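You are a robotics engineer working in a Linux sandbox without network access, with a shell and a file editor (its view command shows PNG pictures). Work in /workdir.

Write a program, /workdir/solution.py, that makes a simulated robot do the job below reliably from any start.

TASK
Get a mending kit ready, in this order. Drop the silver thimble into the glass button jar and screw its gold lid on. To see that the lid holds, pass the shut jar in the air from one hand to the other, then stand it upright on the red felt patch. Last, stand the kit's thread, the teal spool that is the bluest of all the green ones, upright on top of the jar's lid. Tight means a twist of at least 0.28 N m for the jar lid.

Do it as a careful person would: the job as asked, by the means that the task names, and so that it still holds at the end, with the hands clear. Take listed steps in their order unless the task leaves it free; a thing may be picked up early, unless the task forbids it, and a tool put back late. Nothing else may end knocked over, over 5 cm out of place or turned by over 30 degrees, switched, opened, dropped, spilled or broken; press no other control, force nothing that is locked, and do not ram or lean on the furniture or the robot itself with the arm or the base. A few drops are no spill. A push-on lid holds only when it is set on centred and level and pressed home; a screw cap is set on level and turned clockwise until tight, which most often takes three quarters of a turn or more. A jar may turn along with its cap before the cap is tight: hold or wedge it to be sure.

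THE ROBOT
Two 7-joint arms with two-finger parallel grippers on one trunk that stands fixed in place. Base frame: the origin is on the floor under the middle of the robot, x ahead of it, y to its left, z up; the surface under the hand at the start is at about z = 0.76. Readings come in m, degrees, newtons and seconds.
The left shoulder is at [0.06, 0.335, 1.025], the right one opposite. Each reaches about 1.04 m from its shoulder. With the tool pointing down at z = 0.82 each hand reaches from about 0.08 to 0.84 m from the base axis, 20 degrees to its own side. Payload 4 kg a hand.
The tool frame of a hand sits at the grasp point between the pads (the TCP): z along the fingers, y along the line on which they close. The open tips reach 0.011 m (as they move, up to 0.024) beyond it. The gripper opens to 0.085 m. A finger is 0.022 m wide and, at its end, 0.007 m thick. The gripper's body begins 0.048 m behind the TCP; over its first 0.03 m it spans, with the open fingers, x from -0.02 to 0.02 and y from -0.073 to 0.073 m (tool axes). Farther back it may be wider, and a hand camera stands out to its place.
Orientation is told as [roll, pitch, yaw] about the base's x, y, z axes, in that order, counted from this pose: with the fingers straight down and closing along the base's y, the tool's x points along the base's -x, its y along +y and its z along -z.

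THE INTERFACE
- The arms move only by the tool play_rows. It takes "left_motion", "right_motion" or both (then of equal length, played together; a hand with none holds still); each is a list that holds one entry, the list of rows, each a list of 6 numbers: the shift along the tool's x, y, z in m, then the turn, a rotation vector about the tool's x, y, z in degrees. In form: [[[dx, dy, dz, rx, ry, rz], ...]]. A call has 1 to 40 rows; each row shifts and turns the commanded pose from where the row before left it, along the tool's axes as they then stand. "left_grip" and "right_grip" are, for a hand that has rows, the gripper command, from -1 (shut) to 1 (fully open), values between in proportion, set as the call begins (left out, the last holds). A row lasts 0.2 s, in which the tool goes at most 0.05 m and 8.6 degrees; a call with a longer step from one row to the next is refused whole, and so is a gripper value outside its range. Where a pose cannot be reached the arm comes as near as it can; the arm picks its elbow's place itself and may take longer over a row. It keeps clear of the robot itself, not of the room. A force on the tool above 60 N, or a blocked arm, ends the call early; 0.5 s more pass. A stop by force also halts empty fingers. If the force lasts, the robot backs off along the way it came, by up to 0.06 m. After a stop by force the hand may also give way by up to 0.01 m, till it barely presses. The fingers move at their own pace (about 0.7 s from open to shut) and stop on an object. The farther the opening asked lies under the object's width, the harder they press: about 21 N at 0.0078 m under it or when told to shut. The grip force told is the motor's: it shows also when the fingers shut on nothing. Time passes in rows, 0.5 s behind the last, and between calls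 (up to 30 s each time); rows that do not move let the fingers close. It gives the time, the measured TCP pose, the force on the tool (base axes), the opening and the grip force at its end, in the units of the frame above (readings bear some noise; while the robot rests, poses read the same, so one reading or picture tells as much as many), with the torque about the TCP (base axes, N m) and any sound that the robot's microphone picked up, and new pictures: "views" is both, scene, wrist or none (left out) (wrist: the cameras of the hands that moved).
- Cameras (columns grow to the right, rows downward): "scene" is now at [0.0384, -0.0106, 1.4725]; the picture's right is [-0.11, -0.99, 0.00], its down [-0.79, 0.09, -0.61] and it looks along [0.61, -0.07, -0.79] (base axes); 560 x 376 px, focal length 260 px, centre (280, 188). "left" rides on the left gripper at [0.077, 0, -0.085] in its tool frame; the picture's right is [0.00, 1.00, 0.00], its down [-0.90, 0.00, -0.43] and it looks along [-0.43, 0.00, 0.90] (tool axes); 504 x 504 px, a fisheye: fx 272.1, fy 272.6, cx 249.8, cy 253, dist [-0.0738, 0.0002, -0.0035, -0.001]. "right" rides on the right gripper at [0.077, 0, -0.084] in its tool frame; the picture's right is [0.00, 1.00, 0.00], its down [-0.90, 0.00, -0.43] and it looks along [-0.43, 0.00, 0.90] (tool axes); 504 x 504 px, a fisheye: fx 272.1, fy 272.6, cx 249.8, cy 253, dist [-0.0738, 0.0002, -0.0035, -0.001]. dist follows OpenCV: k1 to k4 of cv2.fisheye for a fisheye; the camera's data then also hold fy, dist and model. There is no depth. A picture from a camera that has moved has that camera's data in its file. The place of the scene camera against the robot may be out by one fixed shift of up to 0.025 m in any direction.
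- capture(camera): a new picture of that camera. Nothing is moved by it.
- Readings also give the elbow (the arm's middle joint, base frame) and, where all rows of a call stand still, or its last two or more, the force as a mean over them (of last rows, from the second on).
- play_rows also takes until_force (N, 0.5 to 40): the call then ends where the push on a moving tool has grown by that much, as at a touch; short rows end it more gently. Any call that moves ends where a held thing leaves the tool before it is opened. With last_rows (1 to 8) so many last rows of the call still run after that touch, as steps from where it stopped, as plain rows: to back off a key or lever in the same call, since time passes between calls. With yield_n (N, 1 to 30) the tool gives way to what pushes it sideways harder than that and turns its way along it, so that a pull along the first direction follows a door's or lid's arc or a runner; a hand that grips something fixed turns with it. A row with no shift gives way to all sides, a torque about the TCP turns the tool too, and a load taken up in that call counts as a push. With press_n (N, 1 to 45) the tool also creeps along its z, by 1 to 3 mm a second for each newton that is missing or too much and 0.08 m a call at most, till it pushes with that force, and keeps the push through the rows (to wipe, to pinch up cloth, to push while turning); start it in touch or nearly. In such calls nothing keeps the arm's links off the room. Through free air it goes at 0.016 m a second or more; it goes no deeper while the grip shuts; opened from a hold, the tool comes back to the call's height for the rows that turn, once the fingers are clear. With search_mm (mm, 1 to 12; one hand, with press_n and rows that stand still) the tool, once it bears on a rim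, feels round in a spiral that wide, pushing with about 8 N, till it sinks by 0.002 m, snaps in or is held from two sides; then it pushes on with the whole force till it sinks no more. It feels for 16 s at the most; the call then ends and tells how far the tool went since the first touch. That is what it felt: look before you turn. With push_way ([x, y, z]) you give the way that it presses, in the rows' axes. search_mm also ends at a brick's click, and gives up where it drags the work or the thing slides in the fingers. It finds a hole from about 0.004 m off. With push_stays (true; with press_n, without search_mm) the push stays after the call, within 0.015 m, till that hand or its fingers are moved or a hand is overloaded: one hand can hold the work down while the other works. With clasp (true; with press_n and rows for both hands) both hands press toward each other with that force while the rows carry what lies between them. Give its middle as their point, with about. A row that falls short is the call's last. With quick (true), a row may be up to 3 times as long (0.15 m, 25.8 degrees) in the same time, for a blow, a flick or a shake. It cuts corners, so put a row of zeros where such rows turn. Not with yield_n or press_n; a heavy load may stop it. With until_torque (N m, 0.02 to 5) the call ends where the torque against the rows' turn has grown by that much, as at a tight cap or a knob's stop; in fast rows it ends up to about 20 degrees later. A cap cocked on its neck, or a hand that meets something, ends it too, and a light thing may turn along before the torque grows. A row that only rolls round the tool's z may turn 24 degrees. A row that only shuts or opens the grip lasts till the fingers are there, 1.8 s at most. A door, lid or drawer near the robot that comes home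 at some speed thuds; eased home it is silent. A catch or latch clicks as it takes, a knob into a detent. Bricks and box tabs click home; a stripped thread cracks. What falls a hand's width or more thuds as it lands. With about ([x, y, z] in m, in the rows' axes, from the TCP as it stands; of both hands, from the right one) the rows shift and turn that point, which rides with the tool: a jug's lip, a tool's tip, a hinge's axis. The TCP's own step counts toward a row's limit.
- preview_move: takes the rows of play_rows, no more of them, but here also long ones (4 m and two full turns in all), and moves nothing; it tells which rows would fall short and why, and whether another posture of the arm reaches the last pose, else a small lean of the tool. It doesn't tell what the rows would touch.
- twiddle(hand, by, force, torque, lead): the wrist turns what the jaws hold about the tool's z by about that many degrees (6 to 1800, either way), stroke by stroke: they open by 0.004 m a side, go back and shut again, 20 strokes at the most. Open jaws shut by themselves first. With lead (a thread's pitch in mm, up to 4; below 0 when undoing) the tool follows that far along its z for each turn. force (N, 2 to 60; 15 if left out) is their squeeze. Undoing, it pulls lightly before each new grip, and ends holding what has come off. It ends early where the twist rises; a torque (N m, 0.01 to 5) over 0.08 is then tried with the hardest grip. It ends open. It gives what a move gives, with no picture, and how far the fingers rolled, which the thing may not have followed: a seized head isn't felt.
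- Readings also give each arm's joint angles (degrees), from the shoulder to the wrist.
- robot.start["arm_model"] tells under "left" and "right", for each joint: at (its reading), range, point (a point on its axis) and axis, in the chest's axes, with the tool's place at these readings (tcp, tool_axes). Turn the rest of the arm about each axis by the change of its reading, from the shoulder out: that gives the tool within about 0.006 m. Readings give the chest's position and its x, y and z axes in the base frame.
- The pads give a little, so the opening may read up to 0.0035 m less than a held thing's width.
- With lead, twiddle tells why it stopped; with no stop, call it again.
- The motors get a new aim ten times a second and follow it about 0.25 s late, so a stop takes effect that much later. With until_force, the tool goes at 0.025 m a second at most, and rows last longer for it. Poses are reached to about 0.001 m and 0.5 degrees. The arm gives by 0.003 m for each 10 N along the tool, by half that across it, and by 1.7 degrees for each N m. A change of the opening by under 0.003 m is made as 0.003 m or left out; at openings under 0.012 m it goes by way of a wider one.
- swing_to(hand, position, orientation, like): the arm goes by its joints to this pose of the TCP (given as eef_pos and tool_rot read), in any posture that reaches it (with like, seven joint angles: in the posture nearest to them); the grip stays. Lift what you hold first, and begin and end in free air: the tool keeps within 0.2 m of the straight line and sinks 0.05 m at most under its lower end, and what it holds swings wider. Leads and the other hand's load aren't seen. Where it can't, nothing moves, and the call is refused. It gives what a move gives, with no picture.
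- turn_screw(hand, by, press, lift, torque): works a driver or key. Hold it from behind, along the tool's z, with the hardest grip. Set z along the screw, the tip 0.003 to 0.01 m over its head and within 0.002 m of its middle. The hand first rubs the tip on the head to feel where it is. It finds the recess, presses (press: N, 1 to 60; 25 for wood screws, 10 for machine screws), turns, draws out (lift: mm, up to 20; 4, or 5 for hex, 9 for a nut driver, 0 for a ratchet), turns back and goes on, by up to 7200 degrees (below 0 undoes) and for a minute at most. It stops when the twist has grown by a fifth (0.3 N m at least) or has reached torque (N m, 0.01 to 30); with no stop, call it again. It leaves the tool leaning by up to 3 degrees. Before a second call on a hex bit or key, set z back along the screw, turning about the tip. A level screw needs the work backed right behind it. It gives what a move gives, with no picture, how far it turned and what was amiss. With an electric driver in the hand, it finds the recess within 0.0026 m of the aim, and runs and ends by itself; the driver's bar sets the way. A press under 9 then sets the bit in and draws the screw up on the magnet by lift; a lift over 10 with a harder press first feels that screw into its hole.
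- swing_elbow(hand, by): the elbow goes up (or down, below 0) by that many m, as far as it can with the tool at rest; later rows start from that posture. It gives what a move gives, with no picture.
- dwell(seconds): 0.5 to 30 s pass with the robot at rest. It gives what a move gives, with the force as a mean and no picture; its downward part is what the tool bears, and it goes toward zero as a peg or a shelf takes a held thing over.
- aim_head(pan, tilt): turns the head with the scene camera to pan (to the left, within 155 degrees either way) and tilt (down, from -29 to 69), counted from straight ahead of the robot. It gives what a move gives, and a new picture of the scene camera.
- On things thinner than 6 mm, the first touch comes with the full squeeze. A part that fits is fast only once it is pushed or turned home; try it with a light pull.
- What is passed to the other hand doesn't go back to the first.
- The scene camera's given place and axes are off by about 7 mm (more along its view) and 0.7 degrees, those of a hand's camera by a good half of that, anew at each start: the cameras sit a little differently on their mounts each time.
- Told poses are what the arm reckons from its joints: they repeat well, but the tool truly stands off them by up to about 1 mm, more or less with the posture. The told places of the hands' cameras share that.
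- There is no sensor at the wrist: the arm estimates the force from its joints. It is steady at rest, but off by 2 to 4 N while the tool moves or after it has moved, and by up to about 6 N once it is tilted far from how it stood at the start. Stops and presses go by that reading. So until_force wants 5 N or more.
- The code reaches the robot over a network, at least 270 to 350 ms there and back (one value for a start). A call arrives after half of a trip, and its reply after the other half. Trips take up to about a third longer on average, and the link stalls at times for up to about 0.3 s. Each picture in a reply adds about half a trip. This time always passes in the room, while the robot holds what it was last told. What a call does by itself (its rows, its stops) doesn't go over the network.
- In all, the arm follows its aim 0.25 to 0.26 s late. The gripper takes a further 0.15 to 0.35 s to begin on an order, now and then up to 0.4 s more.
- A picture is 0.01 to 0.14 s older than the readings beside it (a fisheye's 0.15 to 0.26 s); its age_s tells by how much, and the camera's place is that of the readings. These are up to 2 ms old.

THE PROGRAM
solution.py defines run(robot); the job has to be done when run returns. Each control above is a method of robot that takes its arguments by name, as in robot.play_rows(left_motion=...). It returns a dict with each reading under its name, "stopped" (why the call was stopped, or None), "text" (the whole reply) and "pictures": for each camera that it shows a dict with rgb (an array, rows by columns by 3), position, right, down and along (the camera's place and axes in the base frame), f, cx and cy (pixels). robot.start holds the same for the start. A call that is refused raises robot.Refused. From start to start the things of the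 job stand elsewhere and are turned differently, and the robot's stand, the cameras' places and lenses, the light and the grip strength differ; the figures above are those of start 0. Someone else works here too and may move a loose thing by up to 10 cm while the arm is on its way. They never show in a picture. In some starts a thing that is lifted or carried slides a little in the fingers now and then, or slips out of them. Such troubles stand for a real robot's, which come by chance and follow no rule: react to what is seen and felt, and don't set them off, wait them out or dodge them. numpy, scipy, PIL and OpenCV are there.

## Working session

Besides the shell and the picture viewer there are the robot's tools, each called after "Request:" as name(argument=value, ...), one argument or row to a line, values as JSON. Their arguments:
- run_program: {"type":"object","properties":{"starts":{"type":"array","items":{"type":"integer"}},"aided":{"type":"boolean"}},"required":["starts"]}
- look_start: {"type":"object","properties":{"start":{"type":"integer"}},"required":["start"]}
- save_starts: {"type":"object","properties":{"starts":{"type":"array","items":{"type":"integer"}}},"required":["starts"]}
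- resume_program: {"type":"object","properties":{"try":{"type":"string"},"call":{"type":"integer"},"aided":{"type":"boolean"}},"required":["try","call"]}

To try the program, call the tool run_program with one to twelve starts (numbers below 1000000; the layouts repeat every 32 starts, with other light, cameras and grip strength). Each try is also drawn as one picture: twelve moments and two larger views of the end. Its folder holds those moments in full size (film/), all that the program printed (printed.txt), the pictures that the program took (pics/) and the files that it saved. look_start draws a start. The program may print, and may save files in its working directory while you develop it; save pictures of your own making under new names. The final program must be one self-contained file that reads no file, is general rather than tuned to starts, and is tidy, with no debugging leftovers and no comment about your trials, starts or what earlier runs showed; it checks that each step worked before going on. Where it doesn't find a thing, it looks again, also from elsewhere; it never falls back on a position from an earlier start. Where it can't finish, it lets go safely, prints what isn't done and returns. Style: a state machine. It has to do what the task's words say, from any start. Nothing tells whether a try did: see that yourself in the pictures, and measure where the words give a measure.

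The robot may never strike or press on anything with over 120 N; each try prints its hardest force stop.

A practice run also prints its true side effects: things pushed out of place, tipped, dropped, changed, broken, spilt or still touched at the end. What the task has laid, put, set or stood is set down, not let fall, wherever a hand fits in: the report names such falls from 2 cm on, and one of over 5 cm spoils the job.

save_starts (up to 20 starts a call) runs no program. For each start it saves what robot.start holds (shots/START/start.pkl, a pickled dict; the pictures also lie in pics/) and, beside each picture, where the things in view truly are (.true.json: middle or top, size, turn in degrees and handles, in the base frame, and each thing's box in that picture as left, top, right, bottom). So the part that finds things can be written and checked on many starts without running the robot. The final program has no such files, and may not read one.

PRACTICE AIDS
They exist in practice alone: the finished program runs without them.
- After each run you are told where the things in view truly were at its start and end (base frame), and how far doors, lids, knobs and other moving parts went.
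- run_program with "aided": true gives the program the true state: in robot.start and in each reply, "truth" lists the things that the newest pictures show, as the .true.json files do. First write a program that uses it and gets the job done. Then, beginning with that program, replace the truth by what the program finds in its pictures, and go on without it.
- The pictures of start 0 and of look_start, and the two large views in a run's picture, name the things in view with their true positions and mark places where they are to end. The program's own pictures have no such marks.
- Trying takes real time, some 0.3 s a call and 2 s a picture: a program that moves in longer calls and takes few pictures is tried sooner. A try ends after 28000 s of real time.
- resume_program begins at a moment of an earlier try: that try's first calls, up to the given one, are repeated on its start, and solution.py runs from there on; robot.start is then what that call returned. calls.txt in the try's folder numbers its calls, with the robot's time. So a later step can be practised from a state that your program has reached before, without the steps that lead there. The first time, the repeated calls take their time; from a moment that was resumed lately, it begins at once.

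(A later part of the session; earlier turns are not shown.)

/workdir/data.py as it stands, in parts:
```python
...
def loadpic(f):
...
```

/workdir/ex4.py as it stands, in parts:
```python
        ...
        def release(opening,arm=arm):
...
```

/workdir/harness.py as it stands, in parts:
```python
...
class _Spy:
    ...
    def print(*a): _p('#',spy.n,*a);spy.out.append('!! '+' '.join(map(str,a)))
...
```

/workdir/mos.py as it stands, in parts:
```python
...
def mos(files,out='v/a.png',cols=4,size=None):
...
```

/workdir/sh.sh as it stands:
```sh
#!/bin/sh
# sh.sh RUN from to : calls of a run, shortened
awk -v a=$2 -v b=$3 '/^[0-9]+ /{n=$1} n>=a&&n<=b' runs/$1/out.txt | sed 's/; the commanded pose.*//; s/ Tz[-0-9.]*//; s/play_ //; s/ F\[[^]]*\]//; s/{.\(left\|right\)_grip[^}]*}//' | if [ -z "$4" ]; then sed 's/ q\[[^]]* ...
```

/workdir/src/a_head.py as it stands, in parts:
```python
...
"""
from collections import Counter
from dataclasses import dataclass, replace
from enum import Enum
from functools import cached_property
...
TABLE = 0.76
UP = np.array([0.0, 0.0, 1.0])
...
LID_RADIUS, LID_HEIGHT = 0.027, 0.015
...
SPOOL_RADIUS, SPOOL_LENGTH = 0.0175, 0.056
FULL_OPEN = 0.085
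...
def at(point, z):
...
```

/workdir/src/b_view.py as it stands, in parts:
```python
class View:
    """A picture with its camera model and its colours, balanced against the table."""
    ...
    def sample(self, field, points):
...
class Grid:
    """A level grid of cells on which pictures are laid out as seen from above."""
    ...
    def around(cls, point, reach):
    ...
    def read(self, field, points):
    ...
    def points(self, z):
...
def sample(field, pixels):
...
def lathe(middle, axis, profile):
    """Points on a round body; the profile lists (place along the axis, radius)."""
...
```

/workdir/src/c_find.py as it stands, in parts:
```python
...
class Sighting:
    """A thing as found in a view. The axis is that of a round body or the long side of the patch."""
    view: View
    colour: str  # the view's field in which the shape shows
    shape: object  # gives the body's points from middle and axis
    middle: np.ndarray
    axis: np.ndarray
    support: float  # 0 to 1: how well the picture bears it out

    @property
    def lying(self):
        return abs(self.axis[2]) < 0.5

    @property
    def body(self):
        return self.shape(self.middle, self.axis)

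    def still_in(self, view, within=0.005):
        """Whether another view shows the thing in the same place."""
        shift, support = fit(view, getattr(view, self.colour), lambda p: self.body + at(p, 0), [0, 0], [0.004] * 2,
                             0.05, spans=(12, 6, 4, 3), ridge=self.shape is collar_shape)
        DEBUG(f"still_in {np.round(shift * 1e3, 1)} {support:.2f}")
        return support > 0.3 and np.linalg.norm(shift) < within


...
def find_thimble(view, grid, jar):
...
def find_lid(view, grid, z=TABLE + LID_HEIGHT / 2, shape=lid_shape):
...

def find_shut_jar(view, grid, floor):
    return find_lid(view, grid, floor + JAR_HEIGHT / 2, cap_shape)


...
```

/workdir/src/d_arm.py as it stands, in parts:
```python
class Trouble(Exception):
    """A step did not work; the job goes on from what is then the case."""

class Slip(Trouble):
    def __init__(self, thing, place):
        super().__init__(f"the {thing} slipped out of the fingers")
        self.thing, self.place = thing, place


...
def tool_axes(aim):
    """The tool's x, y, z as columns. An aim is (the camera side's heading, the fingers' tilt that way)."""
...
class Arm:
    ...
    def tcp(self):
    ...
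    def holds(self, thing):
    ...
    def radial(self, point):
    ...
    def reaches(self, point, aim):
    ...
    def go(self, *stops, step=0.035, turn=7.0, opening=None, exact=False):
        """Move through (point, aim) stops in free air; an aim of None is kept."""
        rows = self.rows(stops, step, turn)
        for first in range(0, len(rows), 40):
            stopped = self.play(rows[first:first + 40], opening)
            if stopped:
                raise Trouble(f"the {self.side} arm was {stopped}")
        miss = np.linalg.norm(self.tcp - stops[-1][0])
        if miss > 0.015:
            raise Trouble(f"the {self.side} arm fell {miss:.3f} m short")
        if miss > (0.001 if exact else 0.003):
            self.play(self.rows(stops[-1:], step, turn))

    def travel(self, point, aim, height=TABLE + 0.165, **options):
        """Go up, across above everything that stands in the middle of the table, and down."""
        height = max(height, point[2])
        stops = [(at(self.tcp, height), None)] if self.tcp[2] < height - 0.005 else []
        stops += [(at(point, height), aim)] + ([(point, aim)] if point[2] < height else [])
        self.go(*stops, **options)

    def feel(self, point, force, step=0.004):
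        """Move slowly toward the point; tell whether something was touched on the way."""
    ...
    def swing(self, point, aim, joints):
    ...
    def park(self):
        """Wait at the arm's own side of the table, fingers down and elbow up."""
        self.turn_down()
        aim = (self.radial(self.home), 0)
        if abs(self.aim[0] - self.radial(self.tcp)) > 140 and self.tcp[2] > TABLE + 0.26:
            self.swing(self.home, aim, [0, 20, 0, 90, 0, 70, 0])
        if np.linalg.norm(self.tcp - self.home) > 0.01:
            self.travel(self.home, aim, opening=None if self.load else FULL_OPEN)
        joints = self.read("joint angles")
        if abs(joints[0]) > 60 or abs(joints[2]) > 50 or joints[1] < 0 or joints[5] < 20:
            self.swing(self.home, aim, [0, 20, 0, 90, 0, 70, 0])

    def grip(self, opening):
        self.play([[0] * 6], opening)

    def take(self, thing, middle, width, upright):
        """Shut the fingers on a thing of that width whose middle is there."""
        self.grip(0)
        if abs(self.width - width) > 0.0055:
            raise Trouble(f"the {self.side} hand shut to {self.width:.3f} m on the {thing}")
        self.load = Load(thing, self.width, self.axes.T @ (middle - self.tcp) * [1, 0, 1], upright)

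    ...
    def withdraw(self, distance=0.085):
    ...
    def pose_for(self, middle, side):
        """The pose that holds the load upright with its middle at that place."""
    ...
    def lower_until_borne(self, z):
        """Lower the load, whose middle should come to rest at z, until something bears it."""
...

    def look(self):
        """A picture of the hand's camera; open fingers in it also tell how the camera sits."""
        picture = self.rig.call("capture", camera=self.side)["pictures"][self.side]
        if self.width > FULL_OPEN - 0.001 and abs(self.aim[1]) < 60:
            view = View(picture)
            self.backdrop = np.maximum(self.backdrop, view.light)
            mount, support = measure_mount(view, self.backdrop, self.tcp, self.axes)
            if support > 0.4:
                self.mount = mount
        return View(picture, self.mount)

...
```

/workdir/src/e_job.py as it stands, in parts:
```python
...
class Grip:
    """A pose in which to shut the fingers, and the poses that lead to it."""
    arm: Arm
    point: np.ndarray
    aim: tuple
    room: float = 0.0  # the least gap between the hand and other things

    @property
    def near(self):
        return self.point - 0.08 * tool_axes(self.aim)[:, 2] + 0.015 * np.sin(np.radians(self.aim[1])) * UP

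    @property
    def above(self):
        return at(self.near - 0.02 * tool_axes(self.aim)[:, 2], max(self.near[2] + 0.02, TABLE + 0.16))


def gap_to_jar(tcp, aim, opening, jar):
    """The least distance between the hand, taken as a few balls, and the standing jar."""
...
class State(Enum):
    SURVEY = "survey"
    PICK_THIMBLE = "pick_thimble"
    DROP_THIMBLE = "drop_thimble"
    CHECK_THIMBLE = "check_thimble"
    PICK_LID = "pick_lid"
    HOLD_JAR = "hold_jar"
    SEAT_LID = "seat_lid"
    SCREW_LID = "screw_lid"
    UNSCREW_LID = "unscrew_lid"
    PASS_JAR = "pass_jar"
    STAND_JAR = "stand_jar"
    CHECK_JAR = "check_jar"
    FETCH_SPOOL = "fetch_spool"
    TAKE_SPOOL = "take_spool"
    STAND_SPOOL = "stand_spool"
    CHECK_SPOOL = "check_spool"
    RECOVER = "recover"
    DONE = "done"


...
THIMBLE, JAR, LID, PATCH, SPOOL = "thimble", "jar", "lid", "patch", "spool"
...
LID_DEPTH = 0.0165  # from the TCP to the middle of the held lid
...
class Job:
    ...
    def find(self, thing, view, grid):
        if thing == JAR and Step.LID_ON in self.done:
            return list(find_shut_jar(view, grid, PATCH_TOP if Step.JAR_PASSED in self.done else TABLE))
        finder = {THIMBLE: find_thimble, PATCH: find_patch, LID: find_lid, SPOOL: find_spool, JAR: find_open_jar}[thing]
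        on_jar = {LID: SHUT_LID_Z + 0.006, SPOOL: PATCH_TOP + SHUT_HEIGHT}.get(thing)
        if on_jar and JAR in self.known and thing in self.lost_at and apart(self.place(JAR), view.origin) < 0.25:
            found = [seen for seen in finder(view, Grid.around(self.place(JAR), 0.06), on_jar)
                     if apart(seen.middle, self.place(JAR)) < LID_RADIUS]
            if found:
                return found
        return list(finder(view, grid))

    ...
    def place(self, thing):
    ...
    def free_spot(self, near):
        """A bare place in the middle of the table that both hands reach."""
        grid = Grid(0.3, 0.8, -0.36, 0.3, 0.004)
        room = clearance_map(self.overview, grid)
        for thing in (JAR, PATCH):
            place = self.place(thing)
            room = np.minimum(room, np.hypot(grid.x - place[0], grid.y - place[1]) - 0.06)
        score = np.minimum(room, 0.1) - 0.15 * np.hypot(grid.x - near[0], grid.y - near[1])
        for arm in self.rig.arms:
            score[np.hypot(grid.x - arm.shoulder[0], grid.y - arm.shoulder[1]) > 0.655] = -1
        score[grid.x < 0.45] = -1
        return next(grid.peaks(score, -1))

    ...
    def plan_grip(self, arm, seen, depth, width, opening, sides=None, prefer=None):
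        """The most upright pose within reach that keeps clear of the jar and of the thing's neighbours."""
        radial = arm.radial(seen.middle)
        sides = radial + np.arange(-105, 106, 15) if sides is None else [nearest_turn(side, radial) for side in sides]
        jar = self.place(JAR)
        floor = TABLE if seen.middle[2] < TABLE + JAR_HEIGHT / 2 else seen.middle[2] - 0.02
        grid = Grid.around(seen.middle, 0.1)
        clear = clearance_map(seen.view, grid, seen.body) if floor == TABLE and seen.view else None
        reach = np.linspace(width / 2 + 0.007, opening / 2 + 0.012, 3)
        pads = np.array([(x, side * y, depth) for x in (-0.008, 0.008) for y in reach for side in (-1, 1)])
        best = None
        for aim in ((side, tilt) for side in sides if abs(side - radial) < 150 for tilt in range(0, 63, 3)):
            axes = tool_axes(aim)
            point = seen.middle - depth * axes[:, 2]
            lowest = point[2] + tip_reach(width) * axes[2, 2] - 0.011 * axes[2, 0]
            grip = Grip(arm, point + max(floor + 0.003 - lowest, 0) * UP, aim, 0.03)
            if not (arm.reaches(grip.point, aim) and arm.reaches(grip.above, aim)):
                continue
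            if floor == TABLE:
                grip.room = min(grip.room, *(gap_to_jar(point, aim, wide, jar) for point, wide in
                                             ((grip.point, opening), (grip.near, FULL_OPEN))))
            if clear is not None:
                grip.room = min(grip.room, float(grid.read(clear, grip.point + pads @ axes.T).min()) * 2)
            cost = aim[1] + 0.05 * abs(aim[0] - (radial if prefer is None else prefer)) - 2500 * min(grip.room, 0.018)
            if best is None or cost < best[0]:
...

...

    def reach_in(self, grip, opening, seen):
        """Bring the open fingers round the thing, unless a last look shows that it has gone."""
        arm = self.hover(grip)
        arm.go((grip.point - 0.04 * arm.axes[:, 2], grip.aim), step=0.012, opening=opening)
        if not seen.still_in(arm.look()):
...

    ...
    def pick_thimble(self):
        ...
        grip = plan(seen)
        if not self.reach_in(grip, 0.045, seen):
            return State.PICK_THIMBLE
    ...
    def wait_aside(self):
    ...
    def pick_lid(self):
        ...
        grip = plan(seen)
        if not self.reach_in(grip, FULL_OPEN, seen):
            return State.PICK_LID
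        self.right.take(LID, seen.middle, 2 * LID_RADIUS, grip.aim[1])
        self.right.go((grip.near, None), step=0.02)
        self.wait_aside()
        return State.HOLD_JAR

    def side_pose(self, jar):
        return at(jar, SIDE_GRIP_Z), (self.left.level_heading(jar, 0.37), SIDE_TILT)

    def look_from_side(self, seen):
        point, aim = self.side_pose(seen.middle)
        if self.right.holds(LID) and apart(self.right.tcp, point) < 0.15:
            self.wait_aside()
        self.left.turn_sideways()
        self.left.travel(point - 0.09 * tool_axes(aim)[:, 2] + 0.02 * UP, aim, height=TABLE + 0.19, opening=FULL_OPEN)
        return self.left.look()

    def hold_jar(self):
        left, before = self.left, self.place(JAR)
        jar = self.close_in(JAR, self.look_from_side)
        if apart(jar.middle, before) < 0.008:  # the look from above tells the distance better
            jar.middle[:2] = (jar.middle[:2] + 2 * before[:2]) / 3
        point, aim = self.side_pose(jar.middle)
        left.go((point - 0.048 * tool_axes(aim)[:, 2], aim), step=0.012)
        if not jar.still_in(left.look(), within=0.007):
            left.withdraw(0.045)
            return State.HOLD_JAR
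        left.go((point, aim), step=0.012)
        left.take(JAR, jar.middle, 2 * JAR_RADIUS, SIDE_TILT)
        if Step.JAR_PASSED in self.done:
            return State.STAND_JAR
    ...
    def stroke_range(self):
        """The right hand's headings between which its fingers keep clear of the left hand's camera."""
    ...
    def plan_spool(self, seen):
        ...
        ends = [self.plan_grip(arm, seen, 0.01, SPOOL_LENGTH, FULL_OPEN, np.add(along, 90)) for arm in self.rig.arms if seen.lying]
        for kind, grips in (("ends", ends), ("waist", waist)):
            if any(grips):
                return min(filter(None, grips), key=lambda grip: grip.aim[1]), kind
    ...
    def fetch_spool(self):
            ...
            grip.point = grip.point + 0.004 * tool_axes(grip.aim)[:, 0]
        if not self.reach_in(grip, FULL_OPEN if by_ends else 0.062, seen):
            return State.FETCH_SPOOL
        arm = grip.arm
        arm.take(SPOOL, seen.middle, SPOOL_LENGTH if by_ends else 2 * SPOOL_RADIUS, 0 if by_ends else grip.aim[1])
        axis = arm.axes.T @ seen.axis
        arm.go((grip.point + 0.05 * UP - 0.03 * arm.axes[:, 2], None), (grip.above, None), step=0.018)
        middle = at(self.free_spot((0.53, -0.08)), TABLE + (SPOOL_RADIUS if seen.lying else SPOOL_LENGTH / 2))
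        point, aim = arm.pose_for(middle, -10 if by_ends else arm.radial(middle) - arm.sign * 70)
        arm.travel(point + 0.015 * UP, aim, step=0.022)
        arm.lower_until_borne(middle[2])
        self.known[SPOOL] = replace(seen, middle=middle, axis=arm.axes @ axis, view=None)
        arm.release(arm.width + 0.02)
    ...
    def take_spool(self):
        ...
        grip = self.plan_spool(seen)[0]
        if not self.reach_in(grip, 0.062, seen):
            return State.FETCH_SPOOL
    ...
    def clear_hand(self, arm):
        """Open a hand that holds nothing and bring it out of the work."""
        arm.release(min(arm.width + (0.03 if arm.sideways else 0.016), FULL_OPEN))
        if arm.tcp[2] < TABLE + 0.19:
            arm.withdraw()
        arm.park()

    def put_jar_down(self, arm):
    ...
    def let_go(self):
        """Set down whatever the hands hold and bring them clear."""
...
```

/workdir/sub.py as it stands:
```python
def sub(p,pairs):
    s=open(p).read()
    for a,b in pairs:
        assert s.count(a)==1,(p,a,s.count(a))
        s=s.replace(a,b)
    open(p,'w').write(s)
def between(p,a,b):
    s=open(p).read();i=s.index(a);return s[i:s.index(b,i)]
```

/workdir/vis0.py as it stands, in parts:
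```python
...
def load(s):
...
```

```bash
cd /workdir && cat > t12.py <<'E'
from dev import *
import glob
ims=[];rows=[]
for d in sorted(glob.glob('runs/01[2-5]_*')):
    try: L=runlog(d)
    except Exception as e: continue
    prev=None
    for e in L:
        if e['tag']=='pick_lid' and e['w']>0.08 and 'jar lid' in e['truth']:
            t=e['truth']['jar lid'];c=np.array(t['centre'])
            dist=np.linalg.norm(np.array(e['tcp'])-c)
            if not 0.085<dist<0.125 or c[2]>0.775: continue
            v=View(loadpic(e['file']),np.array(e['mount']))
            f=list(find_lid(v,Grid.around(c,0.06)))
            if not f: print(d,'none');continue
            s=f[0]
            g=Grid(-.035,.035,-.035,.035,0.0005)
            P=g.points(s.middle[2]+LID_HEIGHT/2)+at(s.middle,0)
            im=v.sample(v.raw,P)[::-1,::-1,::-1].astype(np.uint8).copy()
            cv2.putText(im,f"{d[-2:]} t{t['tilt']}",(2,12),0,0.4,(0,0,255),1)
            ims.append(im)
print(len(ims));mos(ims,cols=9)
E
python3 t12.py
```

```text
36
```

View /workdir/v/a.png

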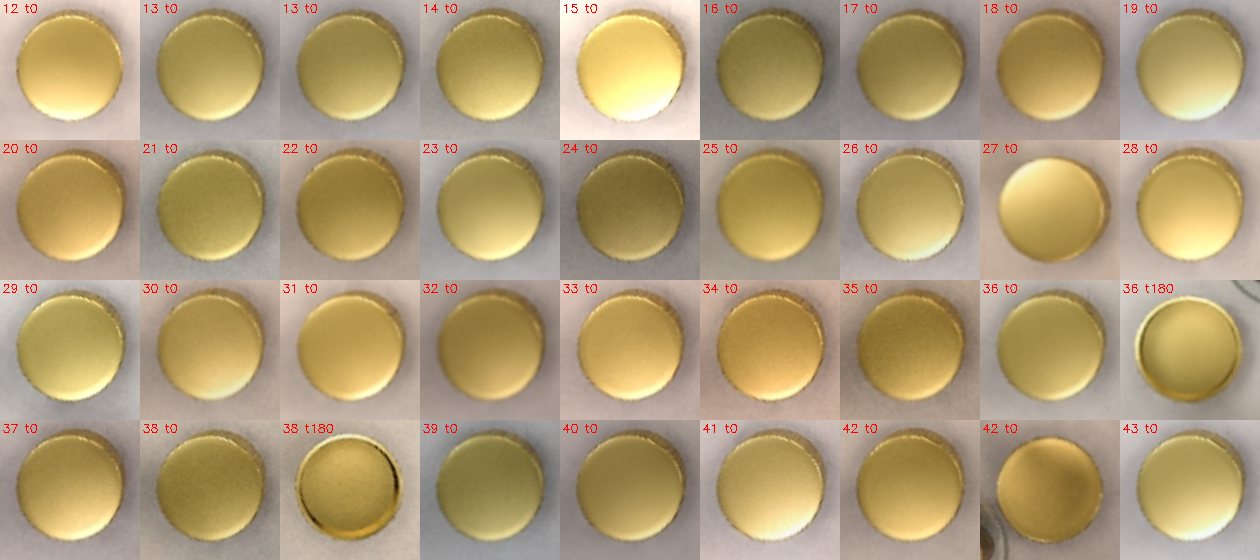

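```bash
cd /workdir && cat > t13.py <<'E'
from dev import *
import glob
res=[]
for d in sorted(glob.glob('runs/01[2-9]_*')):
    try: L=runlog(d)
    except Exception as e: continue
    for e in L:
        if e['tag']=='pick_lid' and e['w']>0.08 and 'jar lid' in e['truth']:
            t=e['truth']['jar lid'];c=np.array(t['centre'])
            dist=np.linalg.norm(np.array(e['tcp'])-c)
            if not 0.085<dist<0.125 or c[2]>0.775: continue
            v=View(loadpic(e['file']),np.array(e['mount']))
            f=list(find_lid(v,Grid.around(c,0.06)))
            if not f: continue
            s=f[0];out=[]
            for r1 in (0.023,0.024,0.025):
                radii=np.arange(0.016,r1+1e-6,0.001)
                P=lathe(s.middle,UP,[(LID_HEIGHT/2,r) for r in radii])
                g=np.log(v.sample(v.raw,P).mean(axis=1)+1).reshape(len(radii),-1)
                k=np.abs(np.diff(g,2,axis=0)).max(axis=0)
                out+=[np.median(k),np.percentile(k,30)]
            res.append((t['tilt']>90,out))
A=np.array([o for u,o in res if not u]);B=np.array([o for u,o in res if u])
np.set_printoptions(precision=3)
print('upright mean',A.mean(0),'max',A.max(0));print('upside down',B)
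E
python3 t13.py
```

```text
upright mean [0.029 0.023 0.033 0.028 0.051 0.039] max [0.048 0.043 0.051 0.045 0.073 0.053]
upside down [[0.042 0.027 0.069 0.057 0.208 0.165]
 [0.065 0.049 0.144 0.069 0.204 0.115]]
```

View /workdir/runs/015_start34/film.png

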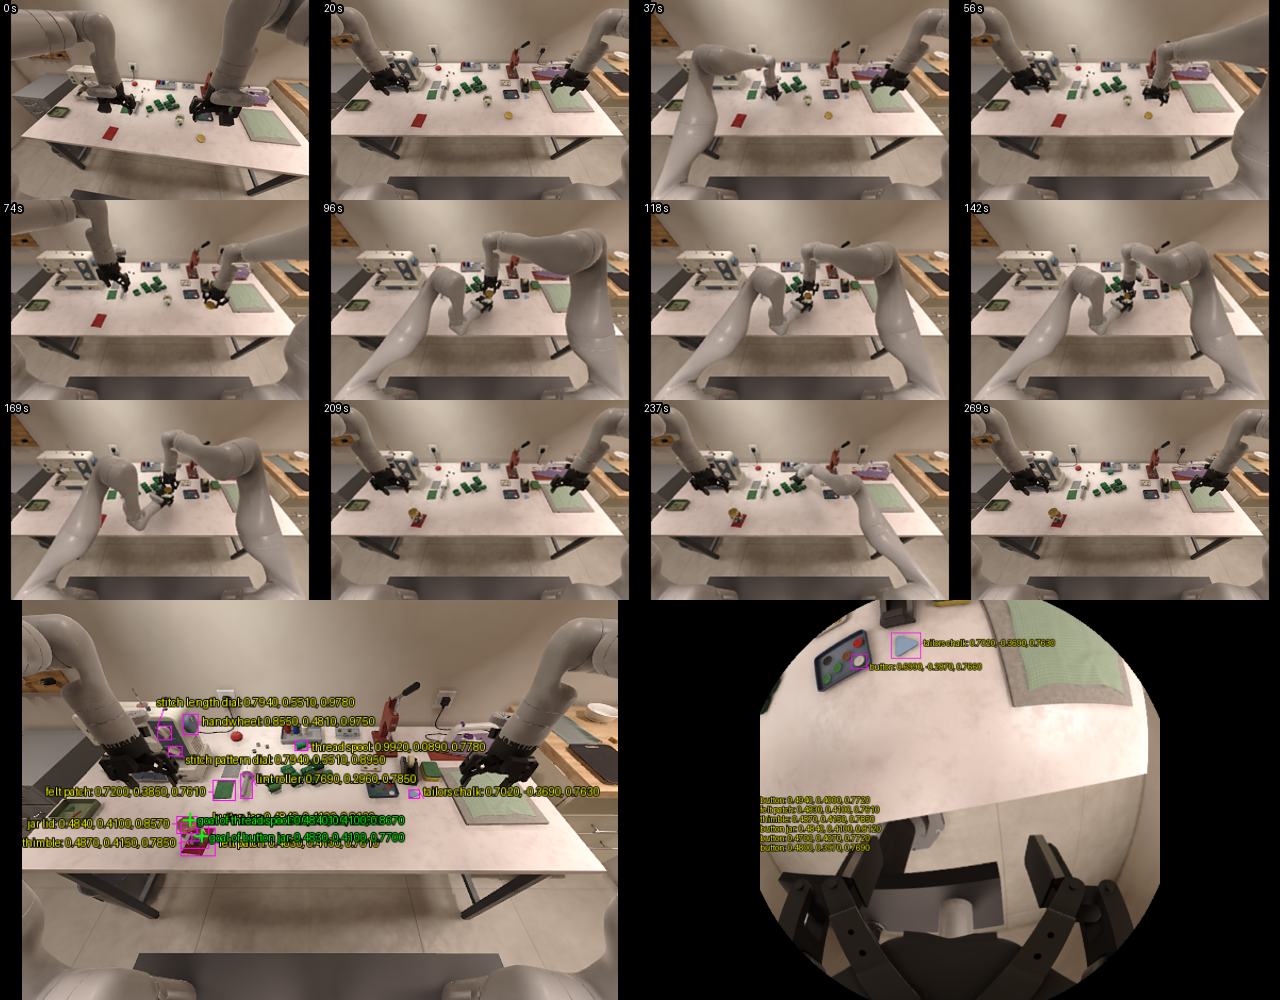

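```bash
cd /workdir && ./sh.sh 015_start34 98 116 "" 190; grep -n "agree" runs/015_start34/out.txt | tail -2 | cut -c1-250; ls shots | tr '\n' ' '; python3 - <<'E'
import json,glob,numpy as np
D={}
for f in sorted(glob.glob('/workdir/shots/*/pics/000_scene.true.json')):
    j=json.load(open(f));j=j if isinstance(j,list) else j.get('things',j)
    seen=set()
    for t in j:
        if t['name'] in('button jar','jar lid','thimble') and t['name'] not in seen:
            seen.add(t['name']);D.setdefault(t['name'],[]).append(t['centre'][:2])
for k,v in D.items(): print(k,len(v),np.min(v,0),np.max(v,0))
E
```

```text
98 r t229.9 [0.846, 0.0015, 0.9203] w0.0848 0.0  
99 r t231.4 [0.858, 0.0098, 0.8554] w0.0848 0.0  
100 r t233.4 [0.882, 0.0242, 0.8171] w0.0848 0.1  
101 LOOK right
   still_in [-1.  -0.9] 0.85
102 r t237.4 [0.9062, 0.0381, 0.7885] w0.0848 0.1 {'until_force': 12} 
   reach_in [31. 45.] room 0.001
103 r t240.3 [0.9062, 0.0381, 0.7877] w0.056 33.8  
104 r t242.1 [0.8912, 0.0293, 0.8436] w0.056 33.5  
      ~thread spool [0.893, 0.031, 0.833] y31.0 t90
105 r t243.6 [0.8917, 0.0295, 0.8444] w0.0724 0.0  
      ~thread spool [0.991, 0.088, 0.778] y31.0 t90
106 r t245.4 [0.8917, 0.0295, 0.8442] w0.0 27.2  
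!! fetch_spool: the spool slipped out of the fingers
== recover
107 r dwell t248.3 [0.8916, 0.0295, 0.8443] w0.0 27.1 {'seconds': 2} 
108 r t249.7 [0.8917, 0.0295, 0.8443] w0.016 0.0  
109 r t251.8 [0.8405, -0.0019, 0.9043] w0.016 0.1  
110 r t256.8 [0.4909, -0.4199, 1.0315] w0.0852 0.0  
111 l t257.8 [0.4898, 0.4203, 1.0298] w0.0852 0.2  
== fetch_spool
112 r aim_h t259.2 [0.4914, -0.4194, 1.0313] w0.0852 0.1 {'pan': 0, 'tilt': 50} 
113 r t263.8 [0.6609, -0.0317, 1.0189] w0.0852 0.1  
114 LOOK right
115 r t269.0 [0.4898, -0.4185, 1.0291] w0.0852 0.0  
   agree True spool [0.9956 0.0919 0.7775] ax106L s1.00 err[ 3.6  2.9 -0.5] of [([0.98, 0.09], 1.0), ([1.0, 0.09], 1.0)]
!! Stopped: the thing to pick up is out of reach. Not done: spool on the lid
157:   agree True spool [0.9052 0.0401 0.7775] ax116L s0.95 err[-2.8  1.1 -0.5] of [([0.89, 0.04], 0.8), ([0.91, 0.04], 0.95)]
187:   agree True spool [0.9956 0.0919 0.7775] ax106L s1.00 err[ 3.6  2.9 -0.5] of [([0.98, 0.09], 1.0), ([1.0, 0.09], 1.0)]
0 1 10 11 12 13 14 15 16 17 18 19 2 20 21 22 23 24 25 26 27 28 29 3 30 31 4 5 6 7 8 9 thimble 32 [ 0.345 -0.185] [0.662 0.335]
button jar 32 [ 0.362 -0.243] [0.631 0.136]
jar lid 32 [ 0.42 -0.25] [ 0.52 -0.15]
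```

```bash
cd /workdir && cp -r src src_bak_1 && cat > ed1.py <<'E'
from sub import sub,between
A,B,C,D,J=('src/'+f for f in('a_head.py','b_view.py','c_find.py','d_arm.py','e_job.py'))
sub(A,[("from collections import Counter\n","from collections import Counter\nfrom contextlib import suppress\n")])
sub(C,[('''def find_shut_jar(''','''def lies_upside_down(lid):
    """The hollow side of the lid shows the inner edge of its wall, where the top is smooth."""
    rings = lathe(lid.middle, UP, [(LID_HEIGHT / 2, radius) for radius in np.linspace(0.016, 0.025, 10)])
    light = np.log(lid.view.sample(lid.view.raw, rings).mean(axis=1) + 1).reshape(10, -1)
    return np.median(np.abs(np.diff(light, 2, axis=0)).max(axis=0)) > 0.12


def find_shut_jar(''')])
sub(D,[('''class Slip(Trouble):''','''class FellShort(Trouble):
    """The arm did not reach a pose."""


class Slip(Trouble):'''),
('''raise Trouble(f"the {self.side} arm fell {miss''','''raise FellShort(f"the {self.side} arm fell {miss'''),
('''        height = max(height, point[2])
        stops = [(at(self.tcp, height), None)] if self.tcp[2] < height - 0.005 else []
        stops += [(at(point, height), aim)] + ([(point, aim)] if point[2] < height else [])
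''','''        top = max(height, point[2])
        rise = top if self.reaches(at(self.tcp, top), self.aim) else min(height, TABLE + 0.165)
        stops = [(at(self.tcp, rise), None)] if self.tcp[2] < rise - 0.005 else []
        stops += [(at(point, top), aim)] + ([(point, aim)] if point[2] < top else [])
'''),
(between(D,"        aim = (self.radial(self.home), 0)","    def grip("),'''        aim = (self.radial(self.home), 0)
        wound_up = abs(self.aim[0] - self.radial(self.tcp)) > 140 and self.tcp[2] > TABLE + 0.26
        if not (self.parked or wound_up):
            try:
                self.travel(self.home, aim, opening=None if self.load else FULL_OPEN)
            except FellShort:
                if self.tcp[2] < TABLE + 0.15:
                    raise
        joints = self.read("joint angles")
        if not self.parked or abs(joints[0]) > 60 or abs(joints[2]) > 50 or joints[1] < 0 or joints[5] < 20:
            self.swing(self.home, aim, [0, 20, 0, 90, 0, 70, 0])

'''),
('''    @property
    def load_middle(self):''','''    @property
    def parked(self):
        return np.linalg.norm(self.tcp - self.home) < 0.01

    @property
    def load_middle(self):'''),
('''    def take(self, thing, middle, width, upright):''','''    def take(self, thing, middle, width, upright, slack=0.0055):'''),
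("abs(self.width - width) > 0.0055","abs(self.width - width) > slack"),
('''    def look(self):''','''    def set_down(self, middle, side):
        point, aim = self.pose_for(middle, side)
        self.travel(point + 0.015 * UP, aim, step=0.022)
        self.lower_until_borne(middle[2])

    def look(self):'''),
])
sub(J,[('''    aim: tuple
    room''','''    aim: tuple
    opening: float
    room'''),
('''    HOLD_JAR = "hold_jar"''','''    FLIP_LID = "flip_lid"
    HOLD_JAR = "hold_jar"'''),
('''        finder = {THIMBLE: find_thimble, PATCH: find_patch,''','''        if thing == THIMBLE:
            return list(find_thimble(view, grid, self.place(JAR)))
        finder = {PATCH: find_patch,'''),
("0) * UP, aim, 0.03)","0) * UP, aim, opening, 0.03)"),
("def reach_in(self, grip, opening, seen):","def reach_in(self, grip, seen):"),
("step=0.012, opening=opening)","step=0.012, opening=grip.opening)"),
("self.reach_in(grip, 0.045, seen)","self.reach_in(grip, seen)"),
("self.reach_in(grip, FULL_OPEN, seen)","self.reach_in(grip, seen)"),
("self.reach_in(grip, 0.062, seen)","self.reach_in(grip, seen)"),
('''        self.right.go((grip.near, None), step=0.02)
        self.wait_aside()
        return State.HOLD_JAR
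''','''        self.right.go((grip.near, None), step=0.02)
        if self.visits[State.PICK_LID] > 1 and lies_upside_down(seen):
            return State.FLIP_LID
        self.wait_aside()
        return State.HOLD_JAR

    def flip_lid(self):
        """Two quarter turns on a free spot; between them the lid stands on its rim."""
        right, jar = self.right, self.place(JAR)
        middle = at(self.free_spot((0.5, -0.25)), TABLE + LID_HEIGHT / 2)
        side = max(right.radial(middle) + np.array([90, 70, 110, -90]),
                   key=lambda side: min(0.03, *(gap_to_jar(middle, (side, tilt), FULL_OPEN, jar) for tilt in (-30, 60))))
        right.set_down(middle, side)
        for offset, height in ((-0.008, LID_RADIUS), (0.008, LID_HEIGHT / 2)):
            self.known[LID] = replace(self.known[LID], middle=middle, view=None)
            right.release(FULL_OPEN)
            point = middle - tool_axes((side, 60)) @ [offset, 0, LID_DEPTH]
            right.go((right.tcp + 0.01 * UP, None), (point + 0.01 * UP, (side, 60)), (point, None), step=0.01)
            right.take(LID, middle, 2 * LID_RADIUS, -30)
            middle = at(middle, TABLE + height)
            point, aim = right.pose_for(middle, side)
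            right.go((right.tcp + 0.035 * UP, None), (point + 0.03 * UP, aim), (point + 0.01 * UP, None), step=0.02)
            right.lower_until_borne(middle[2])
        self.known[LID].middle = middle
        right.release(FULL_OPEN)
        right.withdraw()
        return State.PICK_LID
'''),
(between(J,"        for kind, grips in","            if any(grips)"),'''        skew = [self.plan_grip(arm, seen, 0.01, SPOOL_LENGTH, FULL_OPEN) for arm in self.rig.arms]
        for kind, grips in (("ends", ends), ("waist", waist), ("skew", skew)):
'''),
('''        if not self.reach_in(grip, FULL_OPEN if by_ends else 0.062, seen):''','''        if not self.reach_in(grip, seen):'''),
('''        arm.take(SPOOL, seen.middle, SPOOL_LENGTH if by_ends else 2 * SPOOL_RADIUS, 0 if by_ends else grip.aim[1])
''','''        width, slack = {"ends": (SPOOL_LENGTH, 0.0055), "waist": (2 * SPOOL_RADIUS, 0.0055), "skew": (0.049, 0.019)}[kind]
        arm.take(SPOOL, seen.middle, width, 0 if by_ends else grip.aim[1], slack)
'''),
('''        point, aim = arm.pose_for(middle, -10 if by_ends else arm.radial(middle) - arm.sign * 70)
        arm.travel(point + 0.015 * UP, aim, step=0.022)
        arm.lower_until_borne(middle[2])
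''','''        arm.set_down(middle, -10 if by_ends else arm.radial(middle) - arm.sign * 70)
'''),
('''        if arm.tcp[2] < TABLE + 0.19:
            arm.withdraw()
''','''        if arm.tcp[2] < TABLE + 0.19:
            with suppress(FellShort):
                arm.withdraw()
'''),
('''            self.wait_aside()
            return State.SEAT_LID
''','''            if self.visits[State.SEAT_LID] % 2:
                self.wait_aside()
                return State.SEAT_LID
            self.let_go()
            return State.PICK_LID
'''),
(between(J,"        for arm in self.rig.arms:\n            try:","\n\ndef run"),'''        if self.right.holds(LID) and self.left.holds(JAR):
            with suppress(Trouble):
                self.wait_aside()
        for arm in sorted((self.right, self.left), key=lambda arm: arm.holds(LID)):
            try:
                if arm.holds(JAR):
                    self.put_jar_down(arm)
                elif arm.load:
                    middle = at(self.free_spot(arm.tcp), TABLE + 0.01)
                    arm.travel(at(middle, TABLE + 0.07), (arm.radial(middle), max(arm.load.upright, 0)), step=0.022)
                    arm.feel(middle, 6)
                    if arm.load.thing in self.known:
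                        self.known[arm.load.thing] = replace(self.known[arm.load.thing], middle=middle, view=None)
                elif arm.parked:
                    continue
                self.clear_hand(arm)
            except (Trouble, GiveUp) as trouble:
                print(f"letting go: {trouble}")
'''),
])
E
python3 ed1.py && cat > ex5.py <<'E'
import re
s=open('ex4.py').read()
s=re.sub(r"_SCN=\[.*?\]\n(?=def)","_SCN=[('lidflip',),('tumble',),('lidflip',),('seat_lid',2,0.3),('seat_lid',1,-2),('miss',),('fetch_spool',1,0.4),('drop_thimble',1,0.7),('noseat',),('lidflip',),('drop_thimble',1,-1),('tumble',)]\n",s,flags=re.S)
s+='''    if scn[0]=='lidflip':
        g=job.pick_lid
        def pick():
            r=g()
            if not st['done'] and r is State.HOLD_JAR: st['done']=True;return State.FLIP_LID
            return r
        job.pick_lid=pick
    if scn[0]=='noseat':
        h=job.seat_lid
        def seat():
            if job.visits[State.SEAT_LID]<=2:
                job.right.travel(at(job.place(JAR),TABLE+0.135),(job.stroke_range()[0],job.right.load.upright));raise Trouble('test')
            return h()
        job.seat_lid=seat
'''
open('ex4b.py','w').write(s)
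E
python3 ex5.py && ./build.sh dev ex4b.py && rm -rf /tmp/scn
```

```text
1515 solution.py
```

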